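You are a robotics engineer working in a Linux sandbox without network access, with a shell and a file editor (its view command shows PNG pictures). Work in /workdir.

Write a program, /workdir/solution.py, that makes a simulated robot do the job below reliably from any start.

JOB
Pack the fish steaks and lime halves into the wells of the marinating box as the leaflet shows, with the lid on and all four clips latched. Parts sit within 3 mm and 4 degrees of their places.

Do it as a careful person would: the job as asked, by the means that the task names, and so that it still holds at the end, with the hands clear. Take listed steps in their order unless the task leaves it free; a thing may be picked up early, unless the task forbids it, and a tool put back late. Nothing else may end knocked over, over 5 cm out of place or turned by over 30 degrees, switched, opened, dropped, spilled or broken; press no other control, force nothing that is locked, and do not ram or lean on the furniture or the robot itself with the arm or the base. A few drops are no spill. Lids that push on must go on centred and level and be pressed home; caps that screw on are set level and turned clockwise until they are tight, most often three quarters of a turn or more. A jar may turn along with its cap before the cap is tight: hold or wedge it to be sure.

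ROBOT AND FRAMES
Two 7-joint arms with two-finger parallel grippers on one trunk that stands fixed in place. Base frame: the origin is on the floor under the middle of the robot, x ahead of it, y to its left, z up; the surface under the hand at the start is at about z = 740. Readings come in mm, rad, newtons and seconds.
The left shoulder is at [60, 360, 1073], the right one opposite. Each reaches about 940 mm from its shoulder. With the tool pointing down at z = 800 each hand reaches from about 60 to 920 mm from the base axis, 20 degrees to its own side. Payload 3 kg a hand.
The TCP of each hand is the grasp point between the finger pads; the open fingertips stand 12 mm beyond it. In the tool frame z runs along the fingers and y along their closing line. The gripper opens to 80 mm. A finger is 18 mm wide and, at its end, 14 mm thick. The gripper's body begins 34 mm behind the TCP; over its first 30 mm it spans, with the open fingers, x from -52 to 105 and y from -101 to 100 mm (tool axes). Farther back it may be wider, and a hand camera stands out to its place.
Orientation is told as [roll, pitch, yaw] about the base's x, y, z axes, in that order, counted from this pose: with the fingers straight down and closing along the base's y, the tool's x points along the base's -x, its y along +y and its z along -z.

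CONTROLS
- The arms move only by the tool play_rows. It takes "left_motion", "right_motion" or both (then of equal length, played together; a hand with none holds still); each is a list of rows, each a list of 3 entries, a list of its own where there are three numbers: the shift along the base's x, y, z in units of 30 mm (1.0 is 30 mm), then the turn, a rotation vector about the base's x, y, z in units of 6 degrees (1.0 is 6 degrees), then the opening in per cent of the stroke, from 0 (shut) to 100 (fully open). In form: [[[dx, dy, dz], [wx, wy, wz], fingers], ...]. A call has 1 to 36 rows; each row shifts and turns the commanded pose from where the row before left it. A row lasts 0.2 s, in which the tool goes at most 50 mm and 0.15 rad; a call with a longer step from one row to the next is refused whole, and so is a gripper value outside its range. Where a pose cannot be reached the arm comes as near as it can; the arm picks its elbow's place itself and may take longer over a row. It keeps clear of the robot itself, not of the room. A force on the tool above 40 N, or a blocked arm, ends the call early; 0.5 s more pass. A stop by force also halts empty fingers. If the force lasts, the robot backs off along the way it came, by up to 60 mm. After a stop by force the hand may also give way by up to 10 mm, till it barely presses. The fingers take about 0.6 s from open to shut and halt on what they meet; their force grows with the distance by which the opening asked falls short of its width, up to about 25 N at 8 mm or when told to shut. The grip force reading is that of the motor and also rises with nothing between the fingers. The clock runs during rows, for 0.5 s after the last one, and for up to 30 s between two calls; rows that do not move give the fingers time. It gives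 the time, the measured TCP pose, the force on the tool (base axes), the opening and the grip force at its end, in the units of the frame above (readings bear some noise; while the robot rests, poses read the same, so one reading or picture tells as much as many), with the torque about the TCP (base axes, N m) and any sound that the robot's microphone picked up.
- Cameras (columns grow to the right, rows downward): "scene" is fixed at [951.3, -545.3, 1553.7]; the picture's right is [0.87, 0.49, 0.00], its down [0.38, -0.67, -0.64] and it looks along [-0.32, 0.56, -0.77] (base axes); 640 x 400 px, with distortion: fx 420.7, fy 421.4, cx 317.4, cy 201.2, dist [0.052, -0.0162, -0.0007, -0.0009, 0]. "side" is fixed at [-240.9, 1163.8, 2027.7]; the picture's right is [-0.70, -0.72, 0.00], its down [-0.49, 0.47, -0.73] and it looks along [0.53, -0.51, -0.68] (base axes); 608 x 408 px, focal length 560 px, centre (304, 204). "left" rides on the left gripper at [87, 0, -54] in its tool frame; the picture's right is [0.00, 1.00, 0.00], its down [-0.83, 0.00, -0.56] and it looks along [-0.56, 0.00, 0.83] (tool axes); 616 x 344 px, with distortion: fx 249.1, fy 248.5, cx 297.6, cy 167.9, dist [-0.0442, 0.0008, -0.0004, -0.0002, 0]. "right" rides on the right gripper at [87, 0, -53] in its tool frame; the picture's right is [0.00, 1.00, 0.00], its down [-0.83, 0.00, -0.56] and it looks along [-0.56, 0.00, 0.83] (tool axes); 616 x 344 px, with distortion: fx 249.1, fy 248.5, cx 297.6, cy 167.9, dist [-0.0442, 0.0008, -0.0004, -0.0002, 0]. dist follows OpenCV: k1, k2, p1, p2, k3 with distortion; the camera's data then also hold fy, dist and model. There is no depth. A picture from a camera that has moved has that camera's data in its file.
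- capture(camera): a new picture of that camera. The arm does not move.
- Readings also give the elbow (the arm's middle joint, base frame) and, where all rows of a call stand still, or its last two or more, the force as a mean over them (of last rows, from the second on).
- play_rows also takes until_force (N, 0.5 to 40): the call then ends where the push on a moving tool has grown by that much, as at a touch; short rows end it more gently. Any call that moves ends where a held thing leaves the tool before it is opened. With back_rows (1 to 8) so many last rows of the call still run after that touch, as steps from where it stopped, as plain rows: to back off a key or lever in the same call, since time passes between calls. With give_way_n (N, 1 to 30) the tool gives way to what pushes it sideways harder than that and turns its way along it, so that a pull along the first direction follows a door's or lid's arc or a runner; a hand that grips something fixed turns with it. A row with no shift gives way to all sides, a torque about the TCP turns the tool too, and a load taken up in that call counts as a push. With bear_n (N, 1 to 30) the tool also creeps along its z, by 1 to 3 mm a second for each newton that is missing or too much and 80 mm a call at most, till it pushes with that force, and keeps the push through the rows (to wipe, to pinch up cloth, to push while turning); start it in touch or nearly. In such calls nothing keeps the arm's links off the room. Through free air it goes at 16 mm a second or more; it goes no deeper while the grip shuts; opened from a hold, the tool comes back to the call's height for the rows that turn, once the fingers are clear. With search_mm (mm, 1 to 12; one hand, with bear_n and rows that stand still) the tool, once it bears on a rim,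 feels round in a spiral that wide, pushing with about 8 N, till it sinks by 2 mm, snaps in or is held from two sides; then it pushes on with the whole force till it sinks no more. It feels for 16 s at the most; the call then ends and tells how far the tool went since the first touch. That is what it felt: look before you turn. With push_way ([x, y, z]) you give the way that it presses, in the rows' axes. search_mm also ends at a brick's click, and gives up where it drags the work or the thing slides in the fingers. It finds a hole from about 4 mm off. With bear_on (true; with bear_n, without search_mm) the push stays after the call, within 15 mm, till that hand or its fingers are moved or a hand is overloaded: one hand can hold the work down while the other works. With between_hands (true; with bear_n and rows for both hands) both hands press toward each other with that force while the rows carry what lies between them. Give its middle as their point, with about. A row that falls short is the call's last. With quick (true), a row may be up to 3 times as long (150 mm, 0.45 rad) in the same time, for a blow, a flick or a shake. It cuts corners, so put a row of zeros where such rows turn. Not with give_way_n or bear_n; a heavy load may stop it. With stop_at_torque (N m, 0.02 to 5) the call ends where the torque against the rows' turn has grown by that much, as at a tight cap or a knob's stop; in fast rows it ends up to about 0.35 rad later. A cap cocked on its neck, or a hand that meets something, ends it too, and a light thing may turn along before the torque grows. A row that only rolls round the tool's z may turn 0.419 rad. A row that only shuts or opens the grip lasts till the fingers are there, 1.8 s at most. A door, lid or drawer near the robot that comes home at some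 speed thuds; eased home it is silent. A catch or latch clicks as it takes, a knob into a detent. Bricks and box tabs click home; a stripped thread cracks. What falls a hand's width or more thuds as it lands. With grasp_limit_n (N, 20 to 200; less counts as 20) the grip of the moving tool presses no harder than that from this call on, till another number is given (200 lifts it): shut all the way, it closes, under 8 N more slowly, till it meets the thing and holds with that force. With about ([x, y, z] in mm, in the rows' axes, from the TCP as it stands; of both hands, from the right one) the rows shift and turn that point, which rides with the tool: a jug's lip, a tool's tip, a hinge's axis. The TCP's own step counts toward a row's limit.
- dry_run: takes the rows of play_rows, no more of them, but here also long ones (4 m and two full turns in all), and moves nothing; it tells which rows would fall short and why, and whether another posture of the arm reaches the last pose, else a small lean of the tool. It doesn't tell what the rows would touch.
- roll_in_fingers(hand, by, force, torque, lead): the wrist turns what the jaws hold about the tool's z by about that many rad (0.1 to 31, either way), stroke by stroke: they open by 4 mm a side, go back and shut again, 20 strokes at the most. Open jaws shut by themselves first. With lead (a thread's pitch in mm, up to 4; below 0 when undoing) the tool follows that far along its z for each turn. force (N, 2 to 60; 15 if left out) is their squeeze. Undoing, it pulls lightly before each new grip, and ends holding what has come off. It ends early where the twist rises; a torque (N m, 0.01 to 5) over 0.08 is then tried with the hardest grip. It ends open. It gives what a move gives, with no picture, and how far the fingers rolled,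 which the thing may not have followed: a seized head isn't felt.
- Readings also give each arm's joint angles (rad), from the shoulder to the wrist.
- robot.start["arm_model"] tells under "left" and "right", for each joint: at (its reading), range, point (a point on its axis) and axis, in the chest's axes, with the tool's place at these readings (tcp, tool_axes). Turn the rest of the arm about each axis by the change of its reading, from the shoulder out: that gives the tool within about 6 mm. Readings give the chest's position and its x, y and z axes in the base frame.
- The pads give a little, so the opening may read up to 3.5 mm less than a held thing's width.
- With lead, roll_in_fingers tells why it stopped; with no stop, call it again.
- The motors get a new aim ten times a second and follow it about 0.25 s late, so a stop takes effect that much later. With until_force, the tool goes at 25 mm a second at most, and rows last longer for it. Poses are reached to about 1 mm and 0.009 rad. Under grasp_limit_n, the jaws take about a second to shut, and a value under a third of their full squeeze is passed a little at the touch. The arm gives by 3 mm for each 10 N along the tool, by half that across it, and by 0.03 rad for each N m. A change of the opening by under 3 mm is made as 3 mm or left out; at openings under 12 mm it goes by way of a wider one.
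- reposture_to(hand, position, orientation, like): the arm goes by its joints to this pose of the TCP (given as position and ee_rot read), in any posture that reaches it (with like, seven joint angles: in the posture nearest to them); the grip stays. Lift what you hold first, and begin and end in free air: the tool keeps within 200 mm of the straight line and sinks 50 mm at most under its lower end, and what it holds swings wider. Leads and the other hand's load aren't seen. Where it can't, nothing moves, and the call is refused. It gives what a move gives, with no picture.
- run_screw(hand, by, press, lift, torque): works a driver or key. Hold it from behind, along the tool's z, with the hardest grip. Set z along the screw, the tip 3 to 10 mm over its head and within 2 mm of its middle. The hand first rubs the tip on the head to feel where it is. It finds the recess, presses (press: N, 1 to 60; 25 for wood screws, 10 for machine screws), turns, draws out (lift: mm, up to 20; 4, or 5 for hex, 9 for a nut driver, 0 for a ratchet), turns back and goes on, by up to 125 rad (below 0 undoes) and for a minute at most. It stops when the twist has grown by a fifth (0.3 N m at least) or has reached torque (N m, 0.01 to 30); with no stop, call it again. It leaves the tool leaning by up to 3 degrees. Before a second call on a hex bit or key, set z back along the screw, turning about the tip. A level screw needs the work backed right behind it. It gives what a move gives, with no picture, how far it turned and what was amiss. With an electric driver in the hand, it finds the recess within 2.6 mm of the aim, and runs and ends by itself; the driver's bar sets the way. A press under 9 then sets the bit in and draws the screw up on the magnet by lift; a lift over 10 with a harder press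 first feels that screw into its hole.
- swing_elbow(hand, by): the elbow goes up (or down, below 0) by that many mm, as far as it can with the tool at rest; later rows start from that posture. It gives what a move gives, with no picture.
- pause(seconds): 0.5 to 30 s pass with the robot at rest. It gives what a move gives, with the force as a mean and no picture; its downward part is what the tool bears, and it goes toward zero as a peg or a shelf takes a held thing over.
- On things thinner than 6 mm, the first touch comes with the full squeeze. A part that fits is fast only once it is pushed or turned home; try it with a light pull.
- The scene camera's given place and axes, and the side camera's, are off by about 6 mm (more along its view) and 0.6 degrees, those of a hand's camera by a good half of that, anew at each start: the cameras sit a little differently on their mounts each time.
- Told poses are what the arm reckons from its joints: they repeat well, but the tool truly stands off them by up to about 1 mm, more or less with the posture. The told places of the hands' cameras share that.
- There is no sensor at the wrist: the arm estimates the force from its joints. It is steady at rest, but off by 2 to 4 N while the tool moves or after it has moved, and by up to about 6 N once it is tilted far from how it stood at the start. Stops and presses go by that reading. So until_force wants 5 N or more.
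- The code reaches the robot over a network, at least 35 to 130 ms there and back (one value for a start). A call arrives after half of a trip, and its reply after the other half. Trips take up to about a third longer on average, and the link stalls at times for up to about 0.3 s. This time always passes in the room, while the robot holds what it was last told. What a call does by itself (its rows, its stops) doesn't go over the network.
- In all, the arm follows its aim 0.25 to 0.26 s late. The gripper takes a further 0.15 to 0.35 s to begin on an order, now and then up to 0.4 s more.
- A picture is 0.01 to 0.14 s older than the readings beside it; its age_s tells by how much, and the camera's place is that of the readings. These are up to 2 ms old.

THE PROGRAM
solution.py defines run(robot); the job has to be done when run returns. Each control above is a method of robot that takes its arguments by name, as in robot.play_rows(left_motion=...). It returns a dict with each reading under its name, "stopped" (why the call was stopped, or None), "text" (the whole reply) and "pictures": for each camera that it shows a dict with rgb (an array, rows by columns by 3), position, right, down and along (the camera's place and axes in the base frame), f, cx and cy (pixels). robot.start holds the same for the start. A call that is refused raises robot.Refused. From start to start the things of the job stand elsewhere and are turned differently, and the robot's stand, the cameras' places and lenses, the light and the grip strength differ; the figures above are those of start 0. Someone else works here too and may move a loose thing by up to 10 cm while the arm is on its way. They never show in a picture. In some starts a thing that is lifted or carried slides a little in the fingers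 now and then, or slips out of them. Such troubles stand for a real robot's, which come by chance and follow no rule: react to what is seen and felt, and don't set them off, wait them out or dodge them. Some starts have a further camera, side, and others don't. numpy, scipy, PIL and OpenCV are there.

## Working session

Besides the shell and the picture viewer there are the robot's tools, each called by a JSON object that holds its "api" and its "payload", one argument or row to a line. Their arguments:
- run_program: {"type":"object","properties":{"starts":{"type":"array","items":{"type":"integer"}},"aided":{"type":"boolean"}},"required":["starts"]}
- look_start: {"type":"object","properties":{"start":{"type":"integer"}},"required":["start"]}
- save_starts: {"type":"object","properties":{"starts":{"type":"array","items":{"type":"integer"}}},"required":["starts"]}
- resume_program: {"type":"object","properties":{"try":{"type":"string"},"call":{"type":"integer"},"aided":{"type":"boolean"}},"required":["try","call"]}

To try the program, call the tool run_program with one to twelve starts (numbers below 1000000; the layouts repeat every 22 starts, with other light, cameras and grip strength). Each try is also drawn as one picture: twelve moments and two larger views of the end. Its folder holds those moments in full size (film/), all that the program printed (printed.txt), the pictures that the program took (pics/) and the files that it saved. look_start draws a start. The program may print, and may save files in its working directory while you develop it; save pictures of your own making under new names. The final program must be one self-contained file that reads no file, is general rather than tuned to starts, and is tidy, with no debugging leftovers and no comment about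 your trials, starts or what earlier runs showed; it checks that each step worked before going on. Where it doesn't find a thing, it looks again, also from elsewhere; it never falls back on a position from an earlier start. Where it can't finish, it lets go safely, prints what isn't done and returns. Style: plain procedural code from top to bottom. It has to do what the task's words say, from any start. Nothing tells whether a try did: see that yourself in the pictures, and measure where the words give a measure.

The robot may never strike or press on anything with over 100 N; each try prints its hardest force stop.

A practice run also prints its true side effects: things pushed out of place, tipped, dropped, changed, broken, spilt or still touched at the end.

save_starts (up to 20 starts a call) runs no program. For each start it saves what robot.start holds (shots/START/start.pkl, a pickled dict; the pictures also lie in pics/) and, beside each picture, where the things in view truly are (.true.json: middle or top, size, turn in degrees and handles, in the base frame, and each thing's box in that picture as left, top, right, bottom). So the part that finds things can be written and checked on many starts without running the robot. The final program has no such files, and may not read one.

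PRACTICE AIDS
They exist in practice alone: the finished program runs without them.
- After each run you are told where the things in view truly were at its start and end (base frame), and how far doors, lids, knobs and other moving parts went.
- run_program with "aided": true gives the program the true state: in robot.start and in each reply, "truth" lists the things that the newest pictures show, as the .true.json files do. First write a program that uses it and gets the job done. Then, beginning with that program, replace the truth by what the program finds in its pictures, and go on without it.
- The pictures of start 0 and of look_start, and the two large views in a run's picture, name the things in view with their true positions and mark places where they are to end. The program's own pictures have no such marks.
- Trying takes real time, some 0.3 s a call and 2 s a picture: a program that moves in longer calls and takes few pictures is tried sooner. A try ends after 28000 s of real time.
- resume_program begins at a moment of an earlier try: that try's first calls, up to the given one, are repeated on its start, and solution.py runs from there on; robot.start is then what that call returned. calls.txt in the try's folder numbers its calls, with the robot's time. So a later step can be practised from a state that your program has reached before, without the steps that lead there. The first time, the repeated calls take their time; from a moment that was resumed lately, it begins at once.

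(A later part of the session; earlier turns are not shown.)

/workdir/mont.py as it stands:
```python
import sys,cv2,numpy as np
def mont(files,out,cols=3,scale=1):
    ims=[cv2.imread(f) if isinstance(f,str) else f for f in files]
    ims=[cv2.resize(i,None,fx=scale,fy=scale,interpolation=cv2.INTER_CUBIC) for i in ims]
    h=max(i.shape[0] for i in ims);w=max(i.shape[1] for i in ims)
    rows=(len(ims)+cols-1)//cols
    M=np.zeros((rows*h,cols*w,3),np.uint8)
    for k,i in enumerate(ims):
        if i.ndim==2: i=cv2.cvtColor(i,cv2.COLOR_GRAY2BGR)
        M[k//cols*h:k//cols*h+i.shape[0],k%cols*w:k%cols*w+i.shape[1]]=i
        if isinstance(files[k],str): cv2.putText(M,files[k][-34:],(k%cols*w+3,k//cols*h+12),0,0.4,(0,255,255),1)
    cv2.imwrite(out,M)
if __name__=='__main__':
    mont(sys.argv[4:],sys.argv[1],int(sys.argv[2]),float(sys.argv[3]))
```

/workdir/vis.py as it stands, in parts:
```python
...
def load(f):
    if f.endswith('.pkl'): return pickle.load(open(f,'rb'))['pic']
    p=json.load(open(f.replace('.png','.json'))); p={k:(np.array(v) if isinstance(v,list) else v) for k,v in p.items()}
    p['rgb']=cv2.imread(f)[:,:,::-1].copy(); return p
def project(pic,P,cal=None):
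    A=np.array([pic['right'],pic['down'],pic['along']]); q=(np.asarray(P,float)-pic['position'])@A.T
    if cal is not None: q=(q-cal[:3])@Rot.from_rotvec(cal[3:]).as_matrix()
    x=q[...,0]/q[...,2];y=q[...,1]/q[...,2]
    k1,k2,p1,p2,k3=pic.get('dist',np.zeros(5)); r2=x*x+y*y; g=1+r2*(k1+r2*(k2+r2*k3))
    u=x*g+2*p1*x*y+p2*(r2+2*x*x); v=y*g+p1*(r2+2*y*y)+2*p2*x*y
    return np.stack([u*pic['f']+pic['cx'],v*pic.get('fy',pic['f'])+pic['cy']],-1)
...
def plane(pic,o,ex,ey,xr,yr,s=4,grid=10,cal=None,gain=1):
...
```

```bash
cd /workdir; cat $(ls -d runs/* | tail -1)/printed.txt | grep -v '^right_\|^chest' | sed 's/\.0\b//g; s/, \[740, 806\]//' | cut -c1-420 | head -n -12
```

```text
0 790 {'stopped': None, 'every row is in reach': ''}
0 800 {'stopped': None, 'every row is in reach': ''}
0 810 {'stopped': None, 'left hand would fall short': 'row 1 (row 1: the arm is stretched; short by 7 mm and 0 rad; no clear posture reaches the last pose from here; it does with the tool turned by [0.367, -0.367, 0] rad about the base axes)'}
30 870 {'stopped': None, 'every row is in reach': ''}
30 880 {'stopped': None, 'every row is in reach': ''}
30 890 {'stopped': None, 'left hand would fall short': 'row 1 (row 1: the arm is stretched; short by 5 mm and 0 rad; no clear posture reaches the last pose from here)'}
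45 890 {'stopped': None, 'every row is in reach': ''}
45 900 {'stopped': None, 'every row is in reach': ''}
LID
left -> [780 520 900] at [779.5 520.7 901.1] aerr 0.41 F [1, 0.7, 0.2] op 0 19.9 t 3
left -> [825 530 775] at [824.7 530.  775.3] aerr 0.15 F [0.2, 1.8, 0.8] op 0 19.7 t 4.6
STOP stopped in row 11 (left hand): the force on the tool changed by as much as was asked; the 
left -> [825 530 750] at [825.4 530.  762.1] aerr 0.15 F [0.7, 0.9, 1.2] op 0 19.6 t 7.3
[-0.18, 1.237, -0.075, 0.883, 0.086, 1.023, -0.038]
left -> [825.4 530.  761.1] at [824.5 530.2 761.9] aerr 0.15 F [0.2, 0.7, 3.9] op 0 19.7 t 8.1
left -> [795.  530.  761.1] at [794.1 530.1 761.9] aerr 0.19 F [2.7, 1.3, 4.2] op 0 19.8 t 9.5
[[901, 546, 756], 179, 0, [740, 772]]
left -> [795.  530.  760.1] at [794.1 530.1 761.9] aerr 0.15 F [1.8, 1.7, 5.8] op 0 19.5 t 10.3
left -> [765.  530.  760.1] at [764.2 530.3 762. ] aerr 0.16 F [1.2, -0.7, 5.7] op 0 19.9 t 11.7
[[871, 547, 756], 179, 0, [740, 772]]
left -> [765.  530.  759.1] at [764.2 530.3 762. ] aerr 0.03 F [-0.7, -0.8, 7.9] op 0 20.4 t 12.5
left -> [735.  530.  759.1] at [735.1 530.  762. ] aerr 0.26 F [2.4, -0.2, 5.6] op 0 19.5 t 13.9
[[842, 546, 756], 179, 0, [740, 772]]
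left -> [735 530 950] at [733.7 530.6 950.3] aerr 0.19 F [0.1, 1.7, 1.9] op 0 19.8 t 15.6
left -> [500 450 950] at [499.3 450.5 950. ] aerr 0.15 F [-0.2, 0.6, 0.9] op 0 19.7 t 18.1
DRAG
right -> [ 690 -285  900] at [ 690.1 -285.5  900.8] aerr 0.17 F [0, -0.1, 1.1] op 0 19.7 t 19.9
right -> [ 675 -285  785] at [ 675.2 -284.7  785.3] aerr 0.2 F [0.4, -0.2, -1] op 0 19.6 t 21.5
STOP stopped in row 15 (right hand): the force on the tool changed by as much as was asked; the
right -> [ 675 -285  765] at [ 675.4 -284.9  773.2] aerr 0.2 F [0.9, -2.3, 1.6] op 0 19.1 t 25.1
right -> [ 675.4 -285.   772.7] at [ 675.4 -284.9  773.2] aerr 0.2 F [0.9, -2.2, 1.4] op 0 19.6 t 25.9
right -> [ 655.  -285.   772.7] at [ 655.4 -284.8  772.6] aerr 0.24 F [-0.1, -0.3, 0.9] op 0 19.9 t 27.4
[[681, -285, 751], -173, 1, [741, 760]]
right -> [ 655.  -285.   772.2] at [ 654.2 -285.2  772.8] aerr 0.16 F [0.1, 0.4, 1.5] op 0 20 t 28.2
right -> [ 635.  -285.   772.2] at [ 634.7 -284.9  772.8] aerr 0.21 F [2, -0.5, 1.9] op 0 19.6 t 29.6
[[661, -285, 751], -174, 0, [742, 760]]
right -> [ 635.  -285.   771.7] at [ 634.7 -284.9  772.8] aerr 0.16 F [2, -0.4, 2.2] op 0 19.4 t 30.4
right -> [ 615.  -285.   771.7] at [ 614.6 -285.   772.6] aerr 0.16 F [2.5, 0.1, 3.2] op 0 19.4 t 31.8
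[[641, -286, 751], -174, 0, [742, 760]]
right -> [ 615 -285  850] at [ 614.8 -285.5  849.4] aerr 0.2 F [1.9, -0.1, 0.1] op 0 19.6 t 32.9
SKEW 30
grip 53.22051136131489 53 0.4 [550.9, -108.3, 758.5] [0.9, -0.6, -0.3] None []
grip 50.12051136131489 51.3 5.4 [550.9, -108.4, 758.6] [1, -0.8, -0.1] None []
51.3 4.8 [[552, -109, 792], -28, 0, [783, 801]]
grip 80 79.9 0.1 [551, -108.2, 759.8] [-0.6, -1.7, -0.5] None []
SKEW -45
grip 60.46099432828281 60.5 1 [604.2, -221.2, 758.5] [-0.2, -0.3, -0.6] None []
grip 57.36099432828281 59.2 6.7 [604.1, -221.2, 758.5] [-0.1, -0.5, -0.8] None []
59.2 6.6 [[604, -221, 792], -84, 0, [783, 801]]
grip 80 79.9 0 [603.3, -221.3, 759.5] [-0.4, 0.3, -0.3] None []
SKEW -60
grip 66.95711955254798 67.3 0.3 [663.3, -96.8, 758.6] [0.9, -0.9, -0.8] None []
grip 63.85711955254798 63.6 1 [663.3, -96.8, 758.7] [0.9, -0.9, -0.8] None []
grip 60.75711955254798 61.5 2.4 [663.3, -96.8, 758.7] [0.9, -0.8, -0.8] None []
grip 57.657119552547975 59.8 8.4 [663.3, -96.8, 758.7] [1, -1, -0.8] None []
59.8 8.1 [[664, -97, 792], -93, 0, [782, 801]]
grip 80 79.9 0.1 [663.3, -96.5, 759.3] [0.7, 0.1, 0.2] None []
SKEW -90
grip 72.9 74.5 4.2 [741.9, -83.2, 758.4] [-0.5, -1.9, 0.6] None []
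74.5 4.2 [[742, -83, 791], -71, 0, [782, 800]]
grip 80 79.9 0.1 [742.1, -83, 759.4] [0.8, -1, -0.4] None []
SKEW -75
grip 71.35414764114748 72.1 2.8 [681, -203.1, 758.1] [0.1, -0.3, -0.6] None []
grip 68.25414764114748 70.4 8 [681, -203.1, 758.1] [0, -0.2, -0.7] None []
STOP stopped in row 4 (right hand): the held thing left the tool; the commanded pose is now the
67.7 0 [[681, -203, 751], -75, 0, [742, 760]]
grip 80 79.9 0.2 [683.6, -203.4, 772] [-0.5, -0.4, 0.2] None []
right -> [ 800 -360  850] at [ 800.1 -358.8  849.7] aerr 0.32 F [-2.1, 0.2, 0.2] op 79.9 0 t 114.4
```

```bash
cd /workdir; python3 mont.py tmp/m.png 3 1 $(for i in 0 3 4 5 6 7 9 11 13; do echo shots/$i/pics/000_left.png; done; for i in 1 6 9 12 14 16 17 19 20; do echo shots/$i/pics/000_right.png; done); python3 -c "
from vis import *
for i in range(22):
  for c in ('left','right'):
    p=load(f'shots/{i}/pics/000_{c}.png'); a=p['rgb'].astype(float); g=(a[...,1]>1.12*a[...,0])&(a[...,1]>1.05*a[...,2])
    m=np.median(a[g],0)
    print(i,c[0],p['rgb'].shape[:2],p['f'],m,(m/m[1]).round(2)[[0,2]],end=' | ')
  print()
"
```

```text
0 l (344, 616) 249.1 [122. 154. 133.] [0.79 0.86] | 0 r (344, 616) 249.1 [121. 157. 135.] [0.77 0.86] | 
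1 l (344, 616) 249.1 [107. 136. 112.] [0.79 0.82] | 1 r (344, 616) 249.1 [100. 125.  98.] [0.8  0.78] | 
2 l (344, 616) 249.1 [80. 97. 79.] [0.82 0.81] | 2 r (344, 616) 249.1 [75. 95. 78.] [0.79 0.82] | 
3 l (344, 616) 249.1 [103. 130. 108.] [0.79 0.83] | 3 r (344, 616) 249.1 [ 86. 111.  88.] [0.77 0.79] | 
4 l (344, 616) 249.1 [106. 135. 115.] [0.79 0.85] | 4 r (344, 616) 249.1 [104. 122.  97.] [0.85 0.8 ] | 
5 l (344, 616) 249.1 [121. 148. 121.] [0.82 0.82] | 5 r (344, 616) 249.1 [100. 120.  99.] [0.83 0.82] | 
6 l (344, 616) 249.1 [101. 125.  98.] [0.81 0.78] | 6 r (344, 616) 249.1 [ 84. 100.  78.] [0.84 0.78] | 
7 l (344, 616) 249.1 [102. 131. 111.] [0.78 0.85] | 7 r (344, 616) 249.1 [ 89. 115.  97.] [0.77 0.84] | 
8 l (344, 616) 249.1 [122. 152. 134.] [0.8  0.88] | 8 r (344, 616) 249.1 [111. 138. 117.] [0.8  0.85] | 
9 l (344, 616) 249.1 [ 90. 112.  92.] [0.8  0.82] | 9 r (344, 616) 249.1 [ 76. 100.  84.] [0.76 0.84] | 
10 l (344, 616) 249.1 [136. 169. 142.] [0.8  0.84] | 10 r (344, 616) 249.1 [105. 129. 108.] [0.81 0.84] | 
11 l (344, 616) 249.1 [120. 151. 123.] [0.79 0.81] | 11 r (344, 616) 249.1 [ 88. 109.  87.] [0.81 0.8 ] | 
12 l (344, 616) 249.1 [108. 135. 111.] [0.8  0.82] | 12 r (344, 616) 249.1 [101. 125. 101.] [0.81 0.81] | 
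13 l (344, 616) 249.1 [104. 129. 107.] [0.81 0.83] | 13 r (344, 616) 249.1 [ 80. 103.  86.] [0.78 0.83] | 
14 l (344, 616) 249.1 [109. 134. 108.] [0.81 0.81] | 14 r (344, 616) 249.1 [36.  42.5 33.5] [0.85 0.79] | 
15 l (344, 616) 249.1 [ 87. 114.  95.] [0.76 0.83] | 15 r (344, 616) 249.1 [102. 120.  93.] [0.85 0.78] | 
16 l (344, 616) 249.1 [105. 127. 105.] [0.83 0.83] | 16 r (344, 616) 249.1 [112. 136. 108.] [0.82 0.79] | 
17 l (344, 616) 249.1 [142. 164. 129.] [0.87 0.79] | 17 r (344, 616) 249.1 [106. 130. 106.] [0.82 0.82] | 
18 l (344, 616) 249.1 [111. 129. 101.] [0.86 0.78] | 18 r (344, 616) 249.1 [ 96. 115.  91.] [0.83 0.79] | 
19 l (344, 616) 249.1 [117. 150. 120.] [0.78 0.8 ] | 19 r (344, 616) 249.1 [103. 129. 104.] [0.8  0.81] | 
20 l (344, 616) 249.1 [ 94. 110.  82.] [0.85 0.75] | 20 r (344, 616) 249.1 [ 84. 105.  83.] [0.8  0.79] | 
21 l (344, 616) 249.1 [101. 128. 105.] [0.79 0.82] | 21 r (344, 616) 249.1 [ 85. 108.  86.] [0.79 0.8 ] | 
```

View /workdir/tmp/m.png

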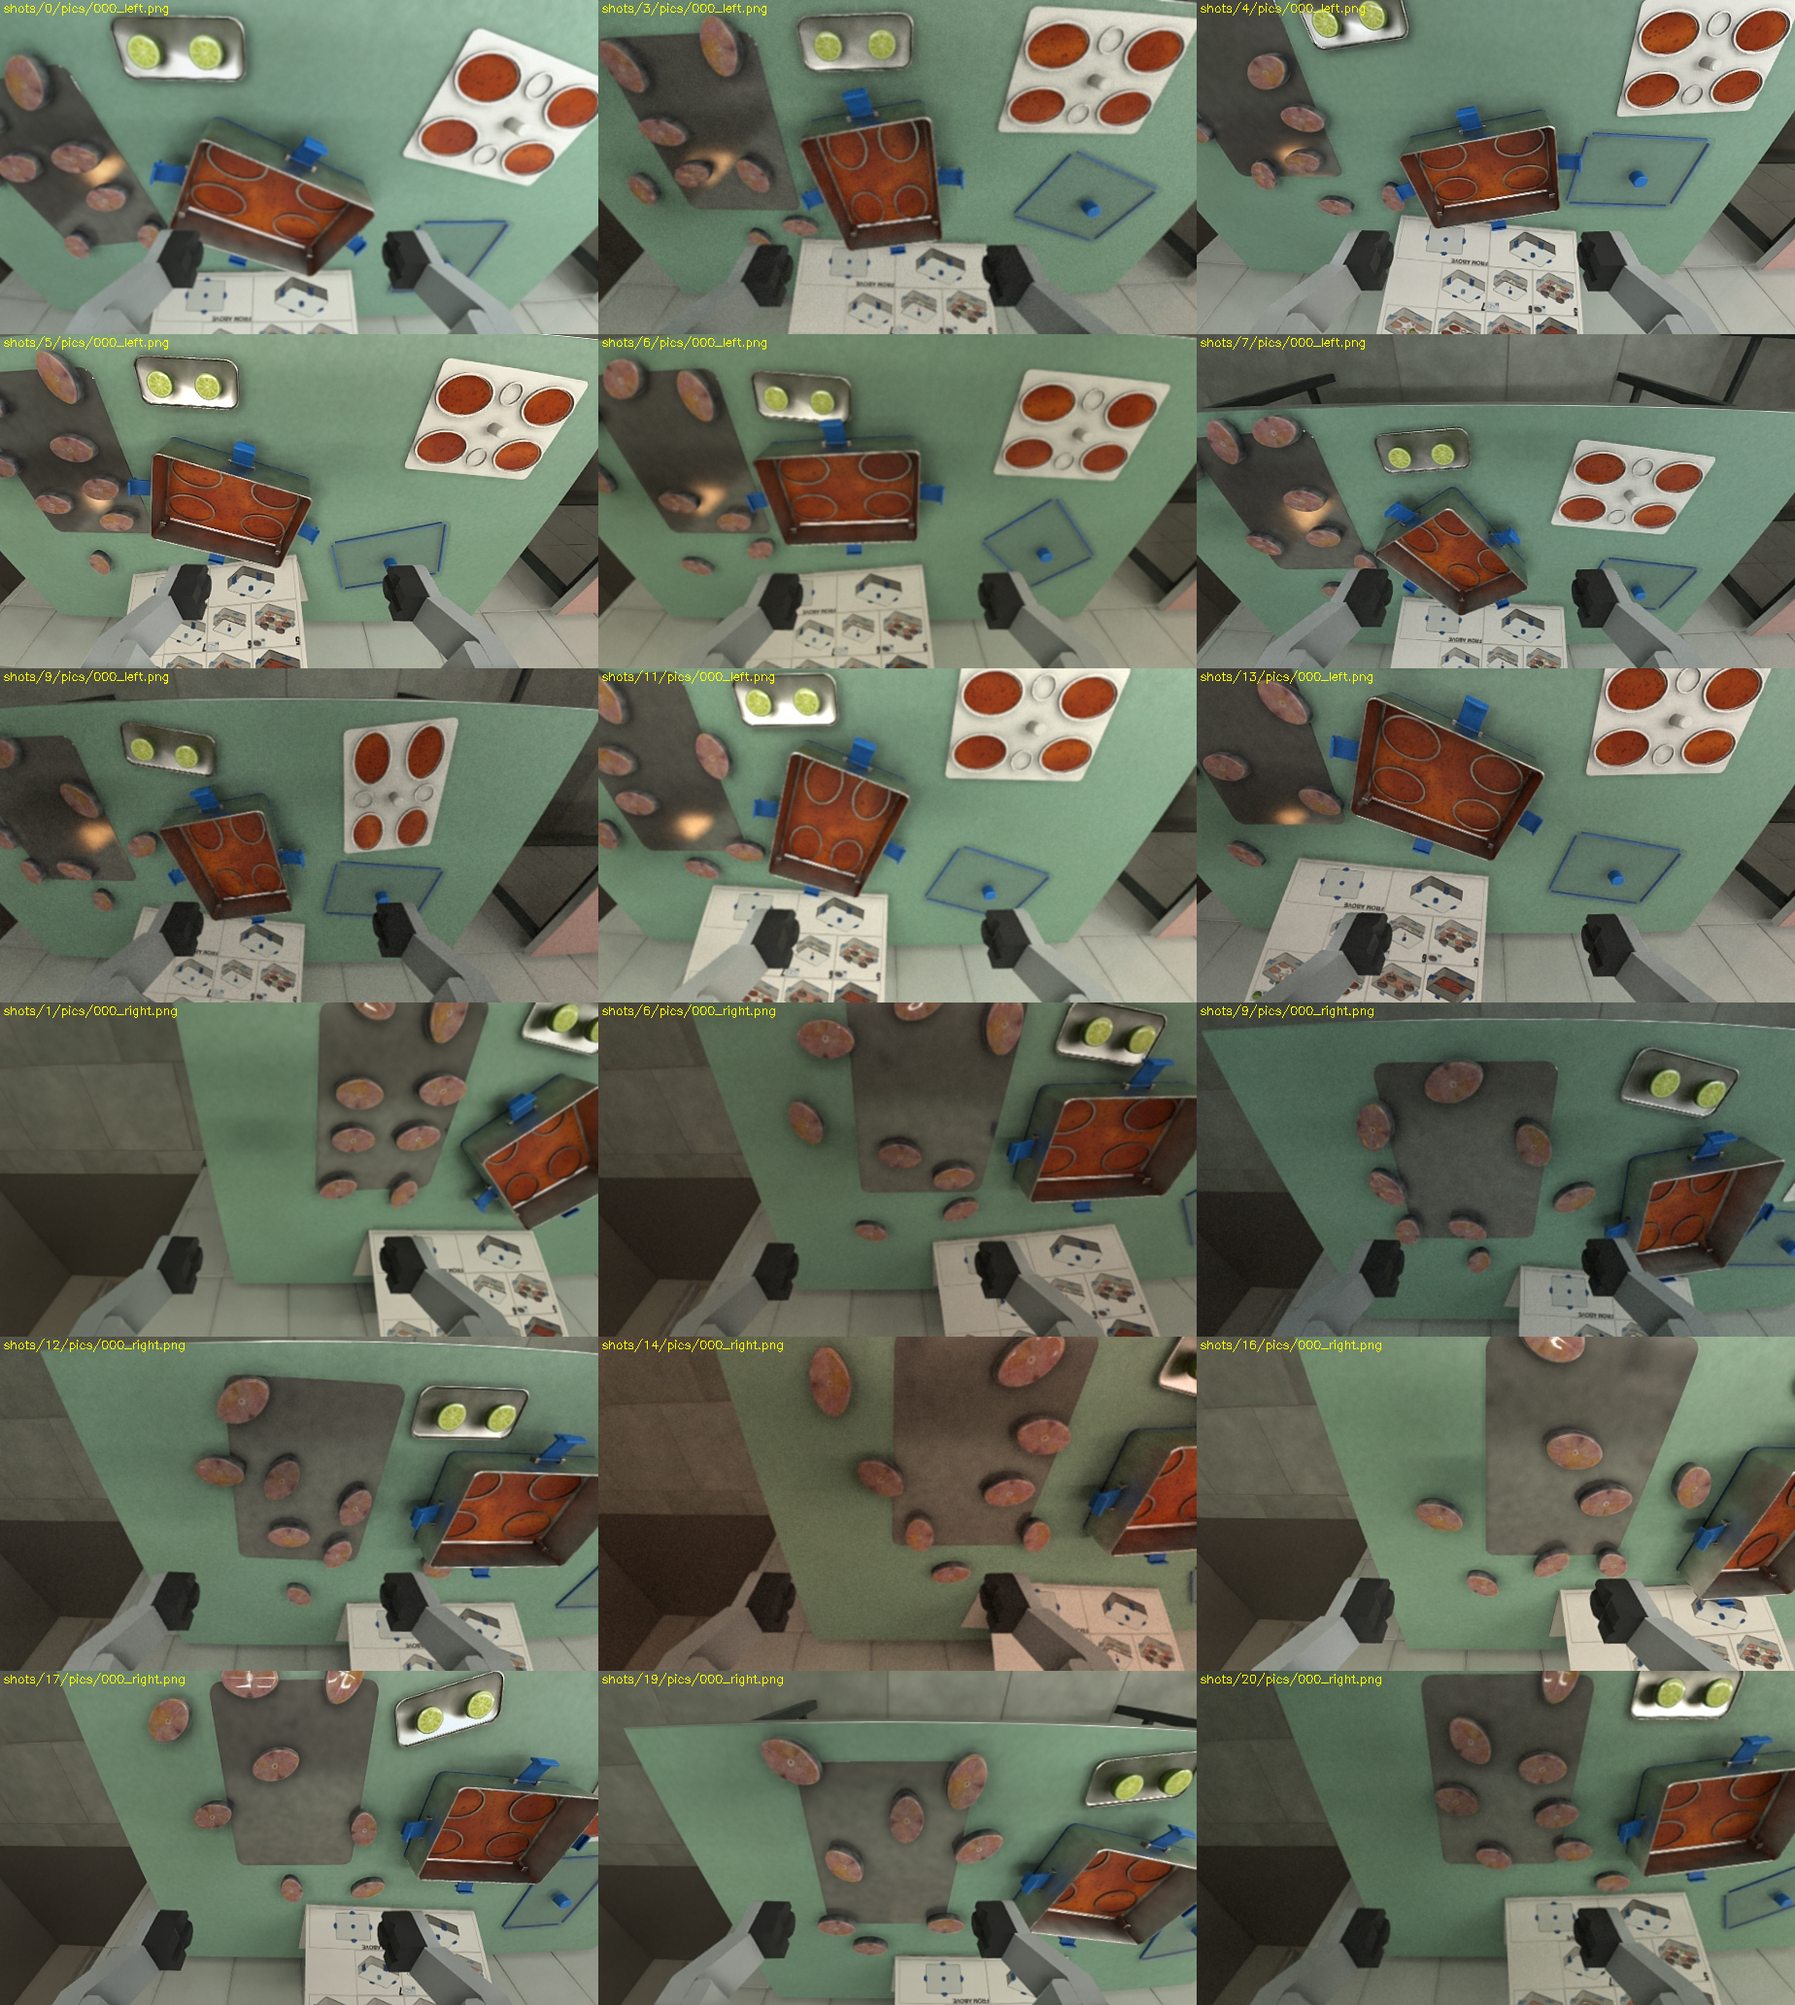

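```bash
cd /workdir; python3 -c "
from vis import *; from mont import *
D='runs/006_start2/';E='runs/004_start2/'
def ax(y): a=np.radians(y); return np.array([np.cos(a),np.sin(a),0]),np.array([-np.sin(a),np.cos(a),0])
def crop(p,x,y,w=75): return cv2.resize(np.clip(p['rgb'][max(0,y-w):y+w,x-w:x+w,::-1]*1.5,0,255).astype(np.uint8),None,fx=4,fy=4,interpolation=cv2.INTER_CUBIC)
mont([plane(load(E+'deck1.pkl'),[351,603,748],*ax(-112),(-20,130),(-20,100),4),
plane(load(D+'deck_b.pkl'),[351,603,748],*ax(68),(-20,130),(-20,100),4),
plane(load(E+'lid1.pkl'),[654,608,746],*ax(181),(-10,140),(-20,100),4,gain=1.5),
crop(load(D+'d0.pkl'),297,250),crop(load(D+'g0.pkl'),312,150),crop(load(E+'fish1.pkl'),297,115)],'tmp/m.png',3)
"
```

```text
(no output)
```

View /workdir/tmp/m.png

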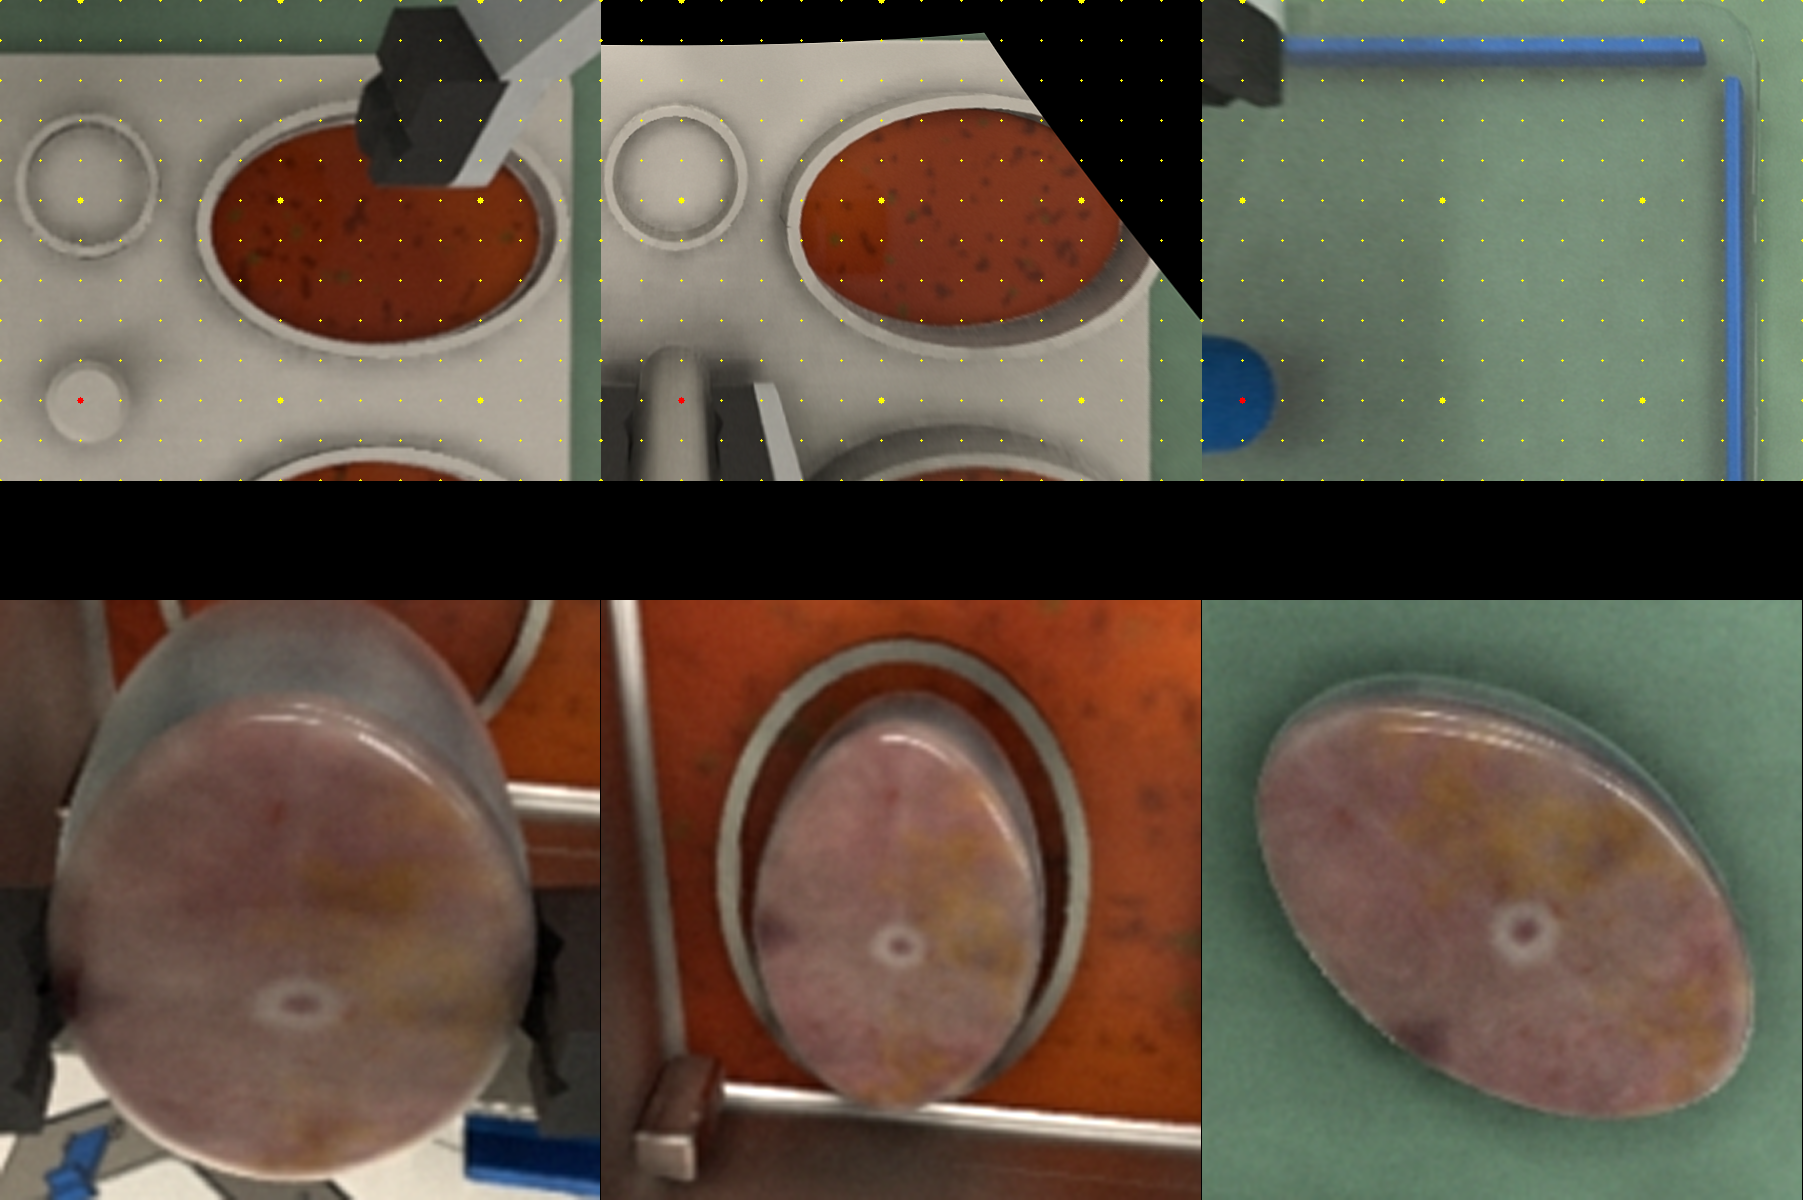

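```bash
cd /workdir; cat > col.py <<'E'
from vis import *; from tr import truth
import collections,glob
def tablecol(rgb):
    a=cv2.blur(rgb.astype(np.float32),(7,7))[::3,::3].reshape(-1,3); a=a[a[:,1]>45]
    l=np.log(a+1); u=l[:,0]-l[:,1]; v=l[:,2]-l[:,1]
    g=(u+v<-0.29)&(u+v>-0.6)&(abs(u-v)<0.45)
    return np.median(a[g],0),g.mean()
C=collections.defaultdict(list)
for i in range(22):
  for c in ('left','right'):
    p=load(f'shots/{i}/pics/000_{c}.png'); m,fr=tablecol(p['rgb'])
    im=cv2.blur(p['rgb'].astype(np.float32),(3,3))*np.array([.8,1,.82])/m
    def add(n,t,pts,z):
        a=np.radians(t['yaw']); P=np.array([[t['centre'][0]+x*np.cos(a)-y*np.sin(a),t['centre'][1]+x*np.sin(a)+y*np.cos(a),z] for x,y in pts])
        for u,v in project(p,P):
            if 3<u<612 and 3<v<225: C[n].append(im[int(v),int(u)])
    for t in json.load(open(f'shots/{i}/pics/000_{c}.true.json'))['things']:
        n=t['name']
        if 'steak' in n and c=='right': add('steak',t,[(x,y) for x in(-20,-10,0,10,20) for y in(-9,0,9)],759)
        if 'lime' in n: add('lime',t,[(x,y) for x in(-6,0,6) for y in(-6,0,6)],764)
        if 'deck' in n: add('marin',t,[(x,y) for x in(-85,-73,-60,60,73,85) for y in(-43,43)],745); add('white',t,[(x,0) for x in(-100,-40,40,100)],744)
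        if 'lid' in n: add('knob',t,[(0,0)],765); add('clear',t,[(70,40),(-70,40),(70,-40)],745)
        if 'marinating' in n and c=='left': add('inbox',t,[(x,y) for x in(-100,-50,0,50,100) for y in(-65,0,65)],806)
        if 'board' in n: add('board',t,[(x,y) for x in(-90,-30,30,90) for y in(-140,-70,0,70,140)],742)
    C['finger'].append(im[318,128]); C['raw'].append(m/m[1])
for n,a in C.items():
    a=np.array(a); l=np.log(a+.02); q=[2,10,50,90,98]
    print(n,len(a),'u',np.percentile(l[:,0]-l[:,1],q).round(2),'v',np.percentile(l[:,2]-l[:,1],q).round(2),'G',np.percentile(a[:,1],q).round(2))
for f in sorted(glob.glob('runs/006_start2/*.pkl'))[::3]:
    p=load(f); m,fr=tablecol(p['rgb']); print(f[16:],m.round(),(m/m[1]).round(2),round(fr,2),end='; ')
E
python3 col.py
```

```text
inbox 242 u [0.17 0.29 0.67 0.82 0.92] v [-0.97 -0.75 -0.45 -0.21 -0.15] G [0.23 0.28 0.36 0.47 0.66]
marin 241 u [0.67 0.71 0.82 0.92 0.95] v [-0.98 -0.87 -0.66 -0.47 -0.4 ] G [0.34 0.37 0.44 0.57 0.61]
white 77 u [-0.03 -0.01  0.01  0.02  0.03] v [-0.1  -0.09 -0.08 -0.07 -0.07] G [1.34 1.44 1.53 1.63 1.7 ]
lime 510 u [-0.06 -0.06 -0.05 -0.04 -0.03] v [-0.78 -0.75 -0.68 -0.5  -0.38] G [1.24 1.28 1.41 1.57 1.69]
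finger 44 u [-0.07 -0.06 -0.04 -0.02  0.  ] v [-0.09 -0.08 -0.06 -0.03 -0.02] G [0.81 0.87 0.94 1.11 1.17]
raw 44 u [-0.26 -0.25 -0.21 -0.16 -0.13] v [-0.28 -0.24 -0.2  -0.16 -0.14] G [1. 1. 1. 1. 1.]
steak 1915 u [0.18 0.23 0.28 0.34 0.36] v [-0.47 -0.32 -0.14 -0.09 -0.07] G [0.61 0.67 0.77 0.88 0.98]
knob 9 u [-0.88 -0.85 -0.78 -0.74 -0.67] v [0.41 0.42 0.45 0.48 0.5 ] G [0.62 0.69 0.75 0.84 0.85]
clear 30 u [-0.22 -0.22 -0.2  -0.19 -0.08] v [-0.17 -0.17 -0.16 -0.14 -0.14] G [0.74 0.91 0.95 0.99 1.02]
board 464 u [-0.02 -0.01  0.02  0.24  0.32] v [-0.32 -0.18 -0.12 -0.1  -0.06] G [0.35 0.43 0.65 0.8  0.9 ]
clip.pkl [73. 94. 77.] [0.79 1.   0.83] 0.5; deck_a.pkl [ 85. 105.  85.] [0.81 1.   0.81] 0.37; deck_d.pkl [nan nan nan] [nan nan nan] 0.0; e0.pkl [106. 128. 103.] [0.83 1.   0.81] 0.02; f1.pkl [79. 93. 75.] [0.85 1.   0.81] 0.45; hand.pkl [ 92. 114.  95.] [0.81 1.   0.84] 0.07; lid_b.pkl [ 87. 104.  89.] [0.84 1.   0.85] 0.74; lid_e.pkl [105. 127. 104.] [0.83 1.   0.82] 0.44; lime_a1.pkl [ 87. 106.  86.] [0.82 1.   0.81] 0.4; lime_c0.pkl [80. 97. 79.] [0.83 1.   0.82] 0.47; lime_d1.pkl [ 86. 104.  84.] [0.82 1.   0.8 ] 0.19; 
numpy/_core/fromnumeric.py:3860: RuntimeWarning: Mean of empty slice.
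  return _methods._mean(a, axis=axis, dtype=dtype,
numpy/_core/_methods.py:136: RuntimeWarning: invalid value encountered in divide
  ret = um.true_divide(
```

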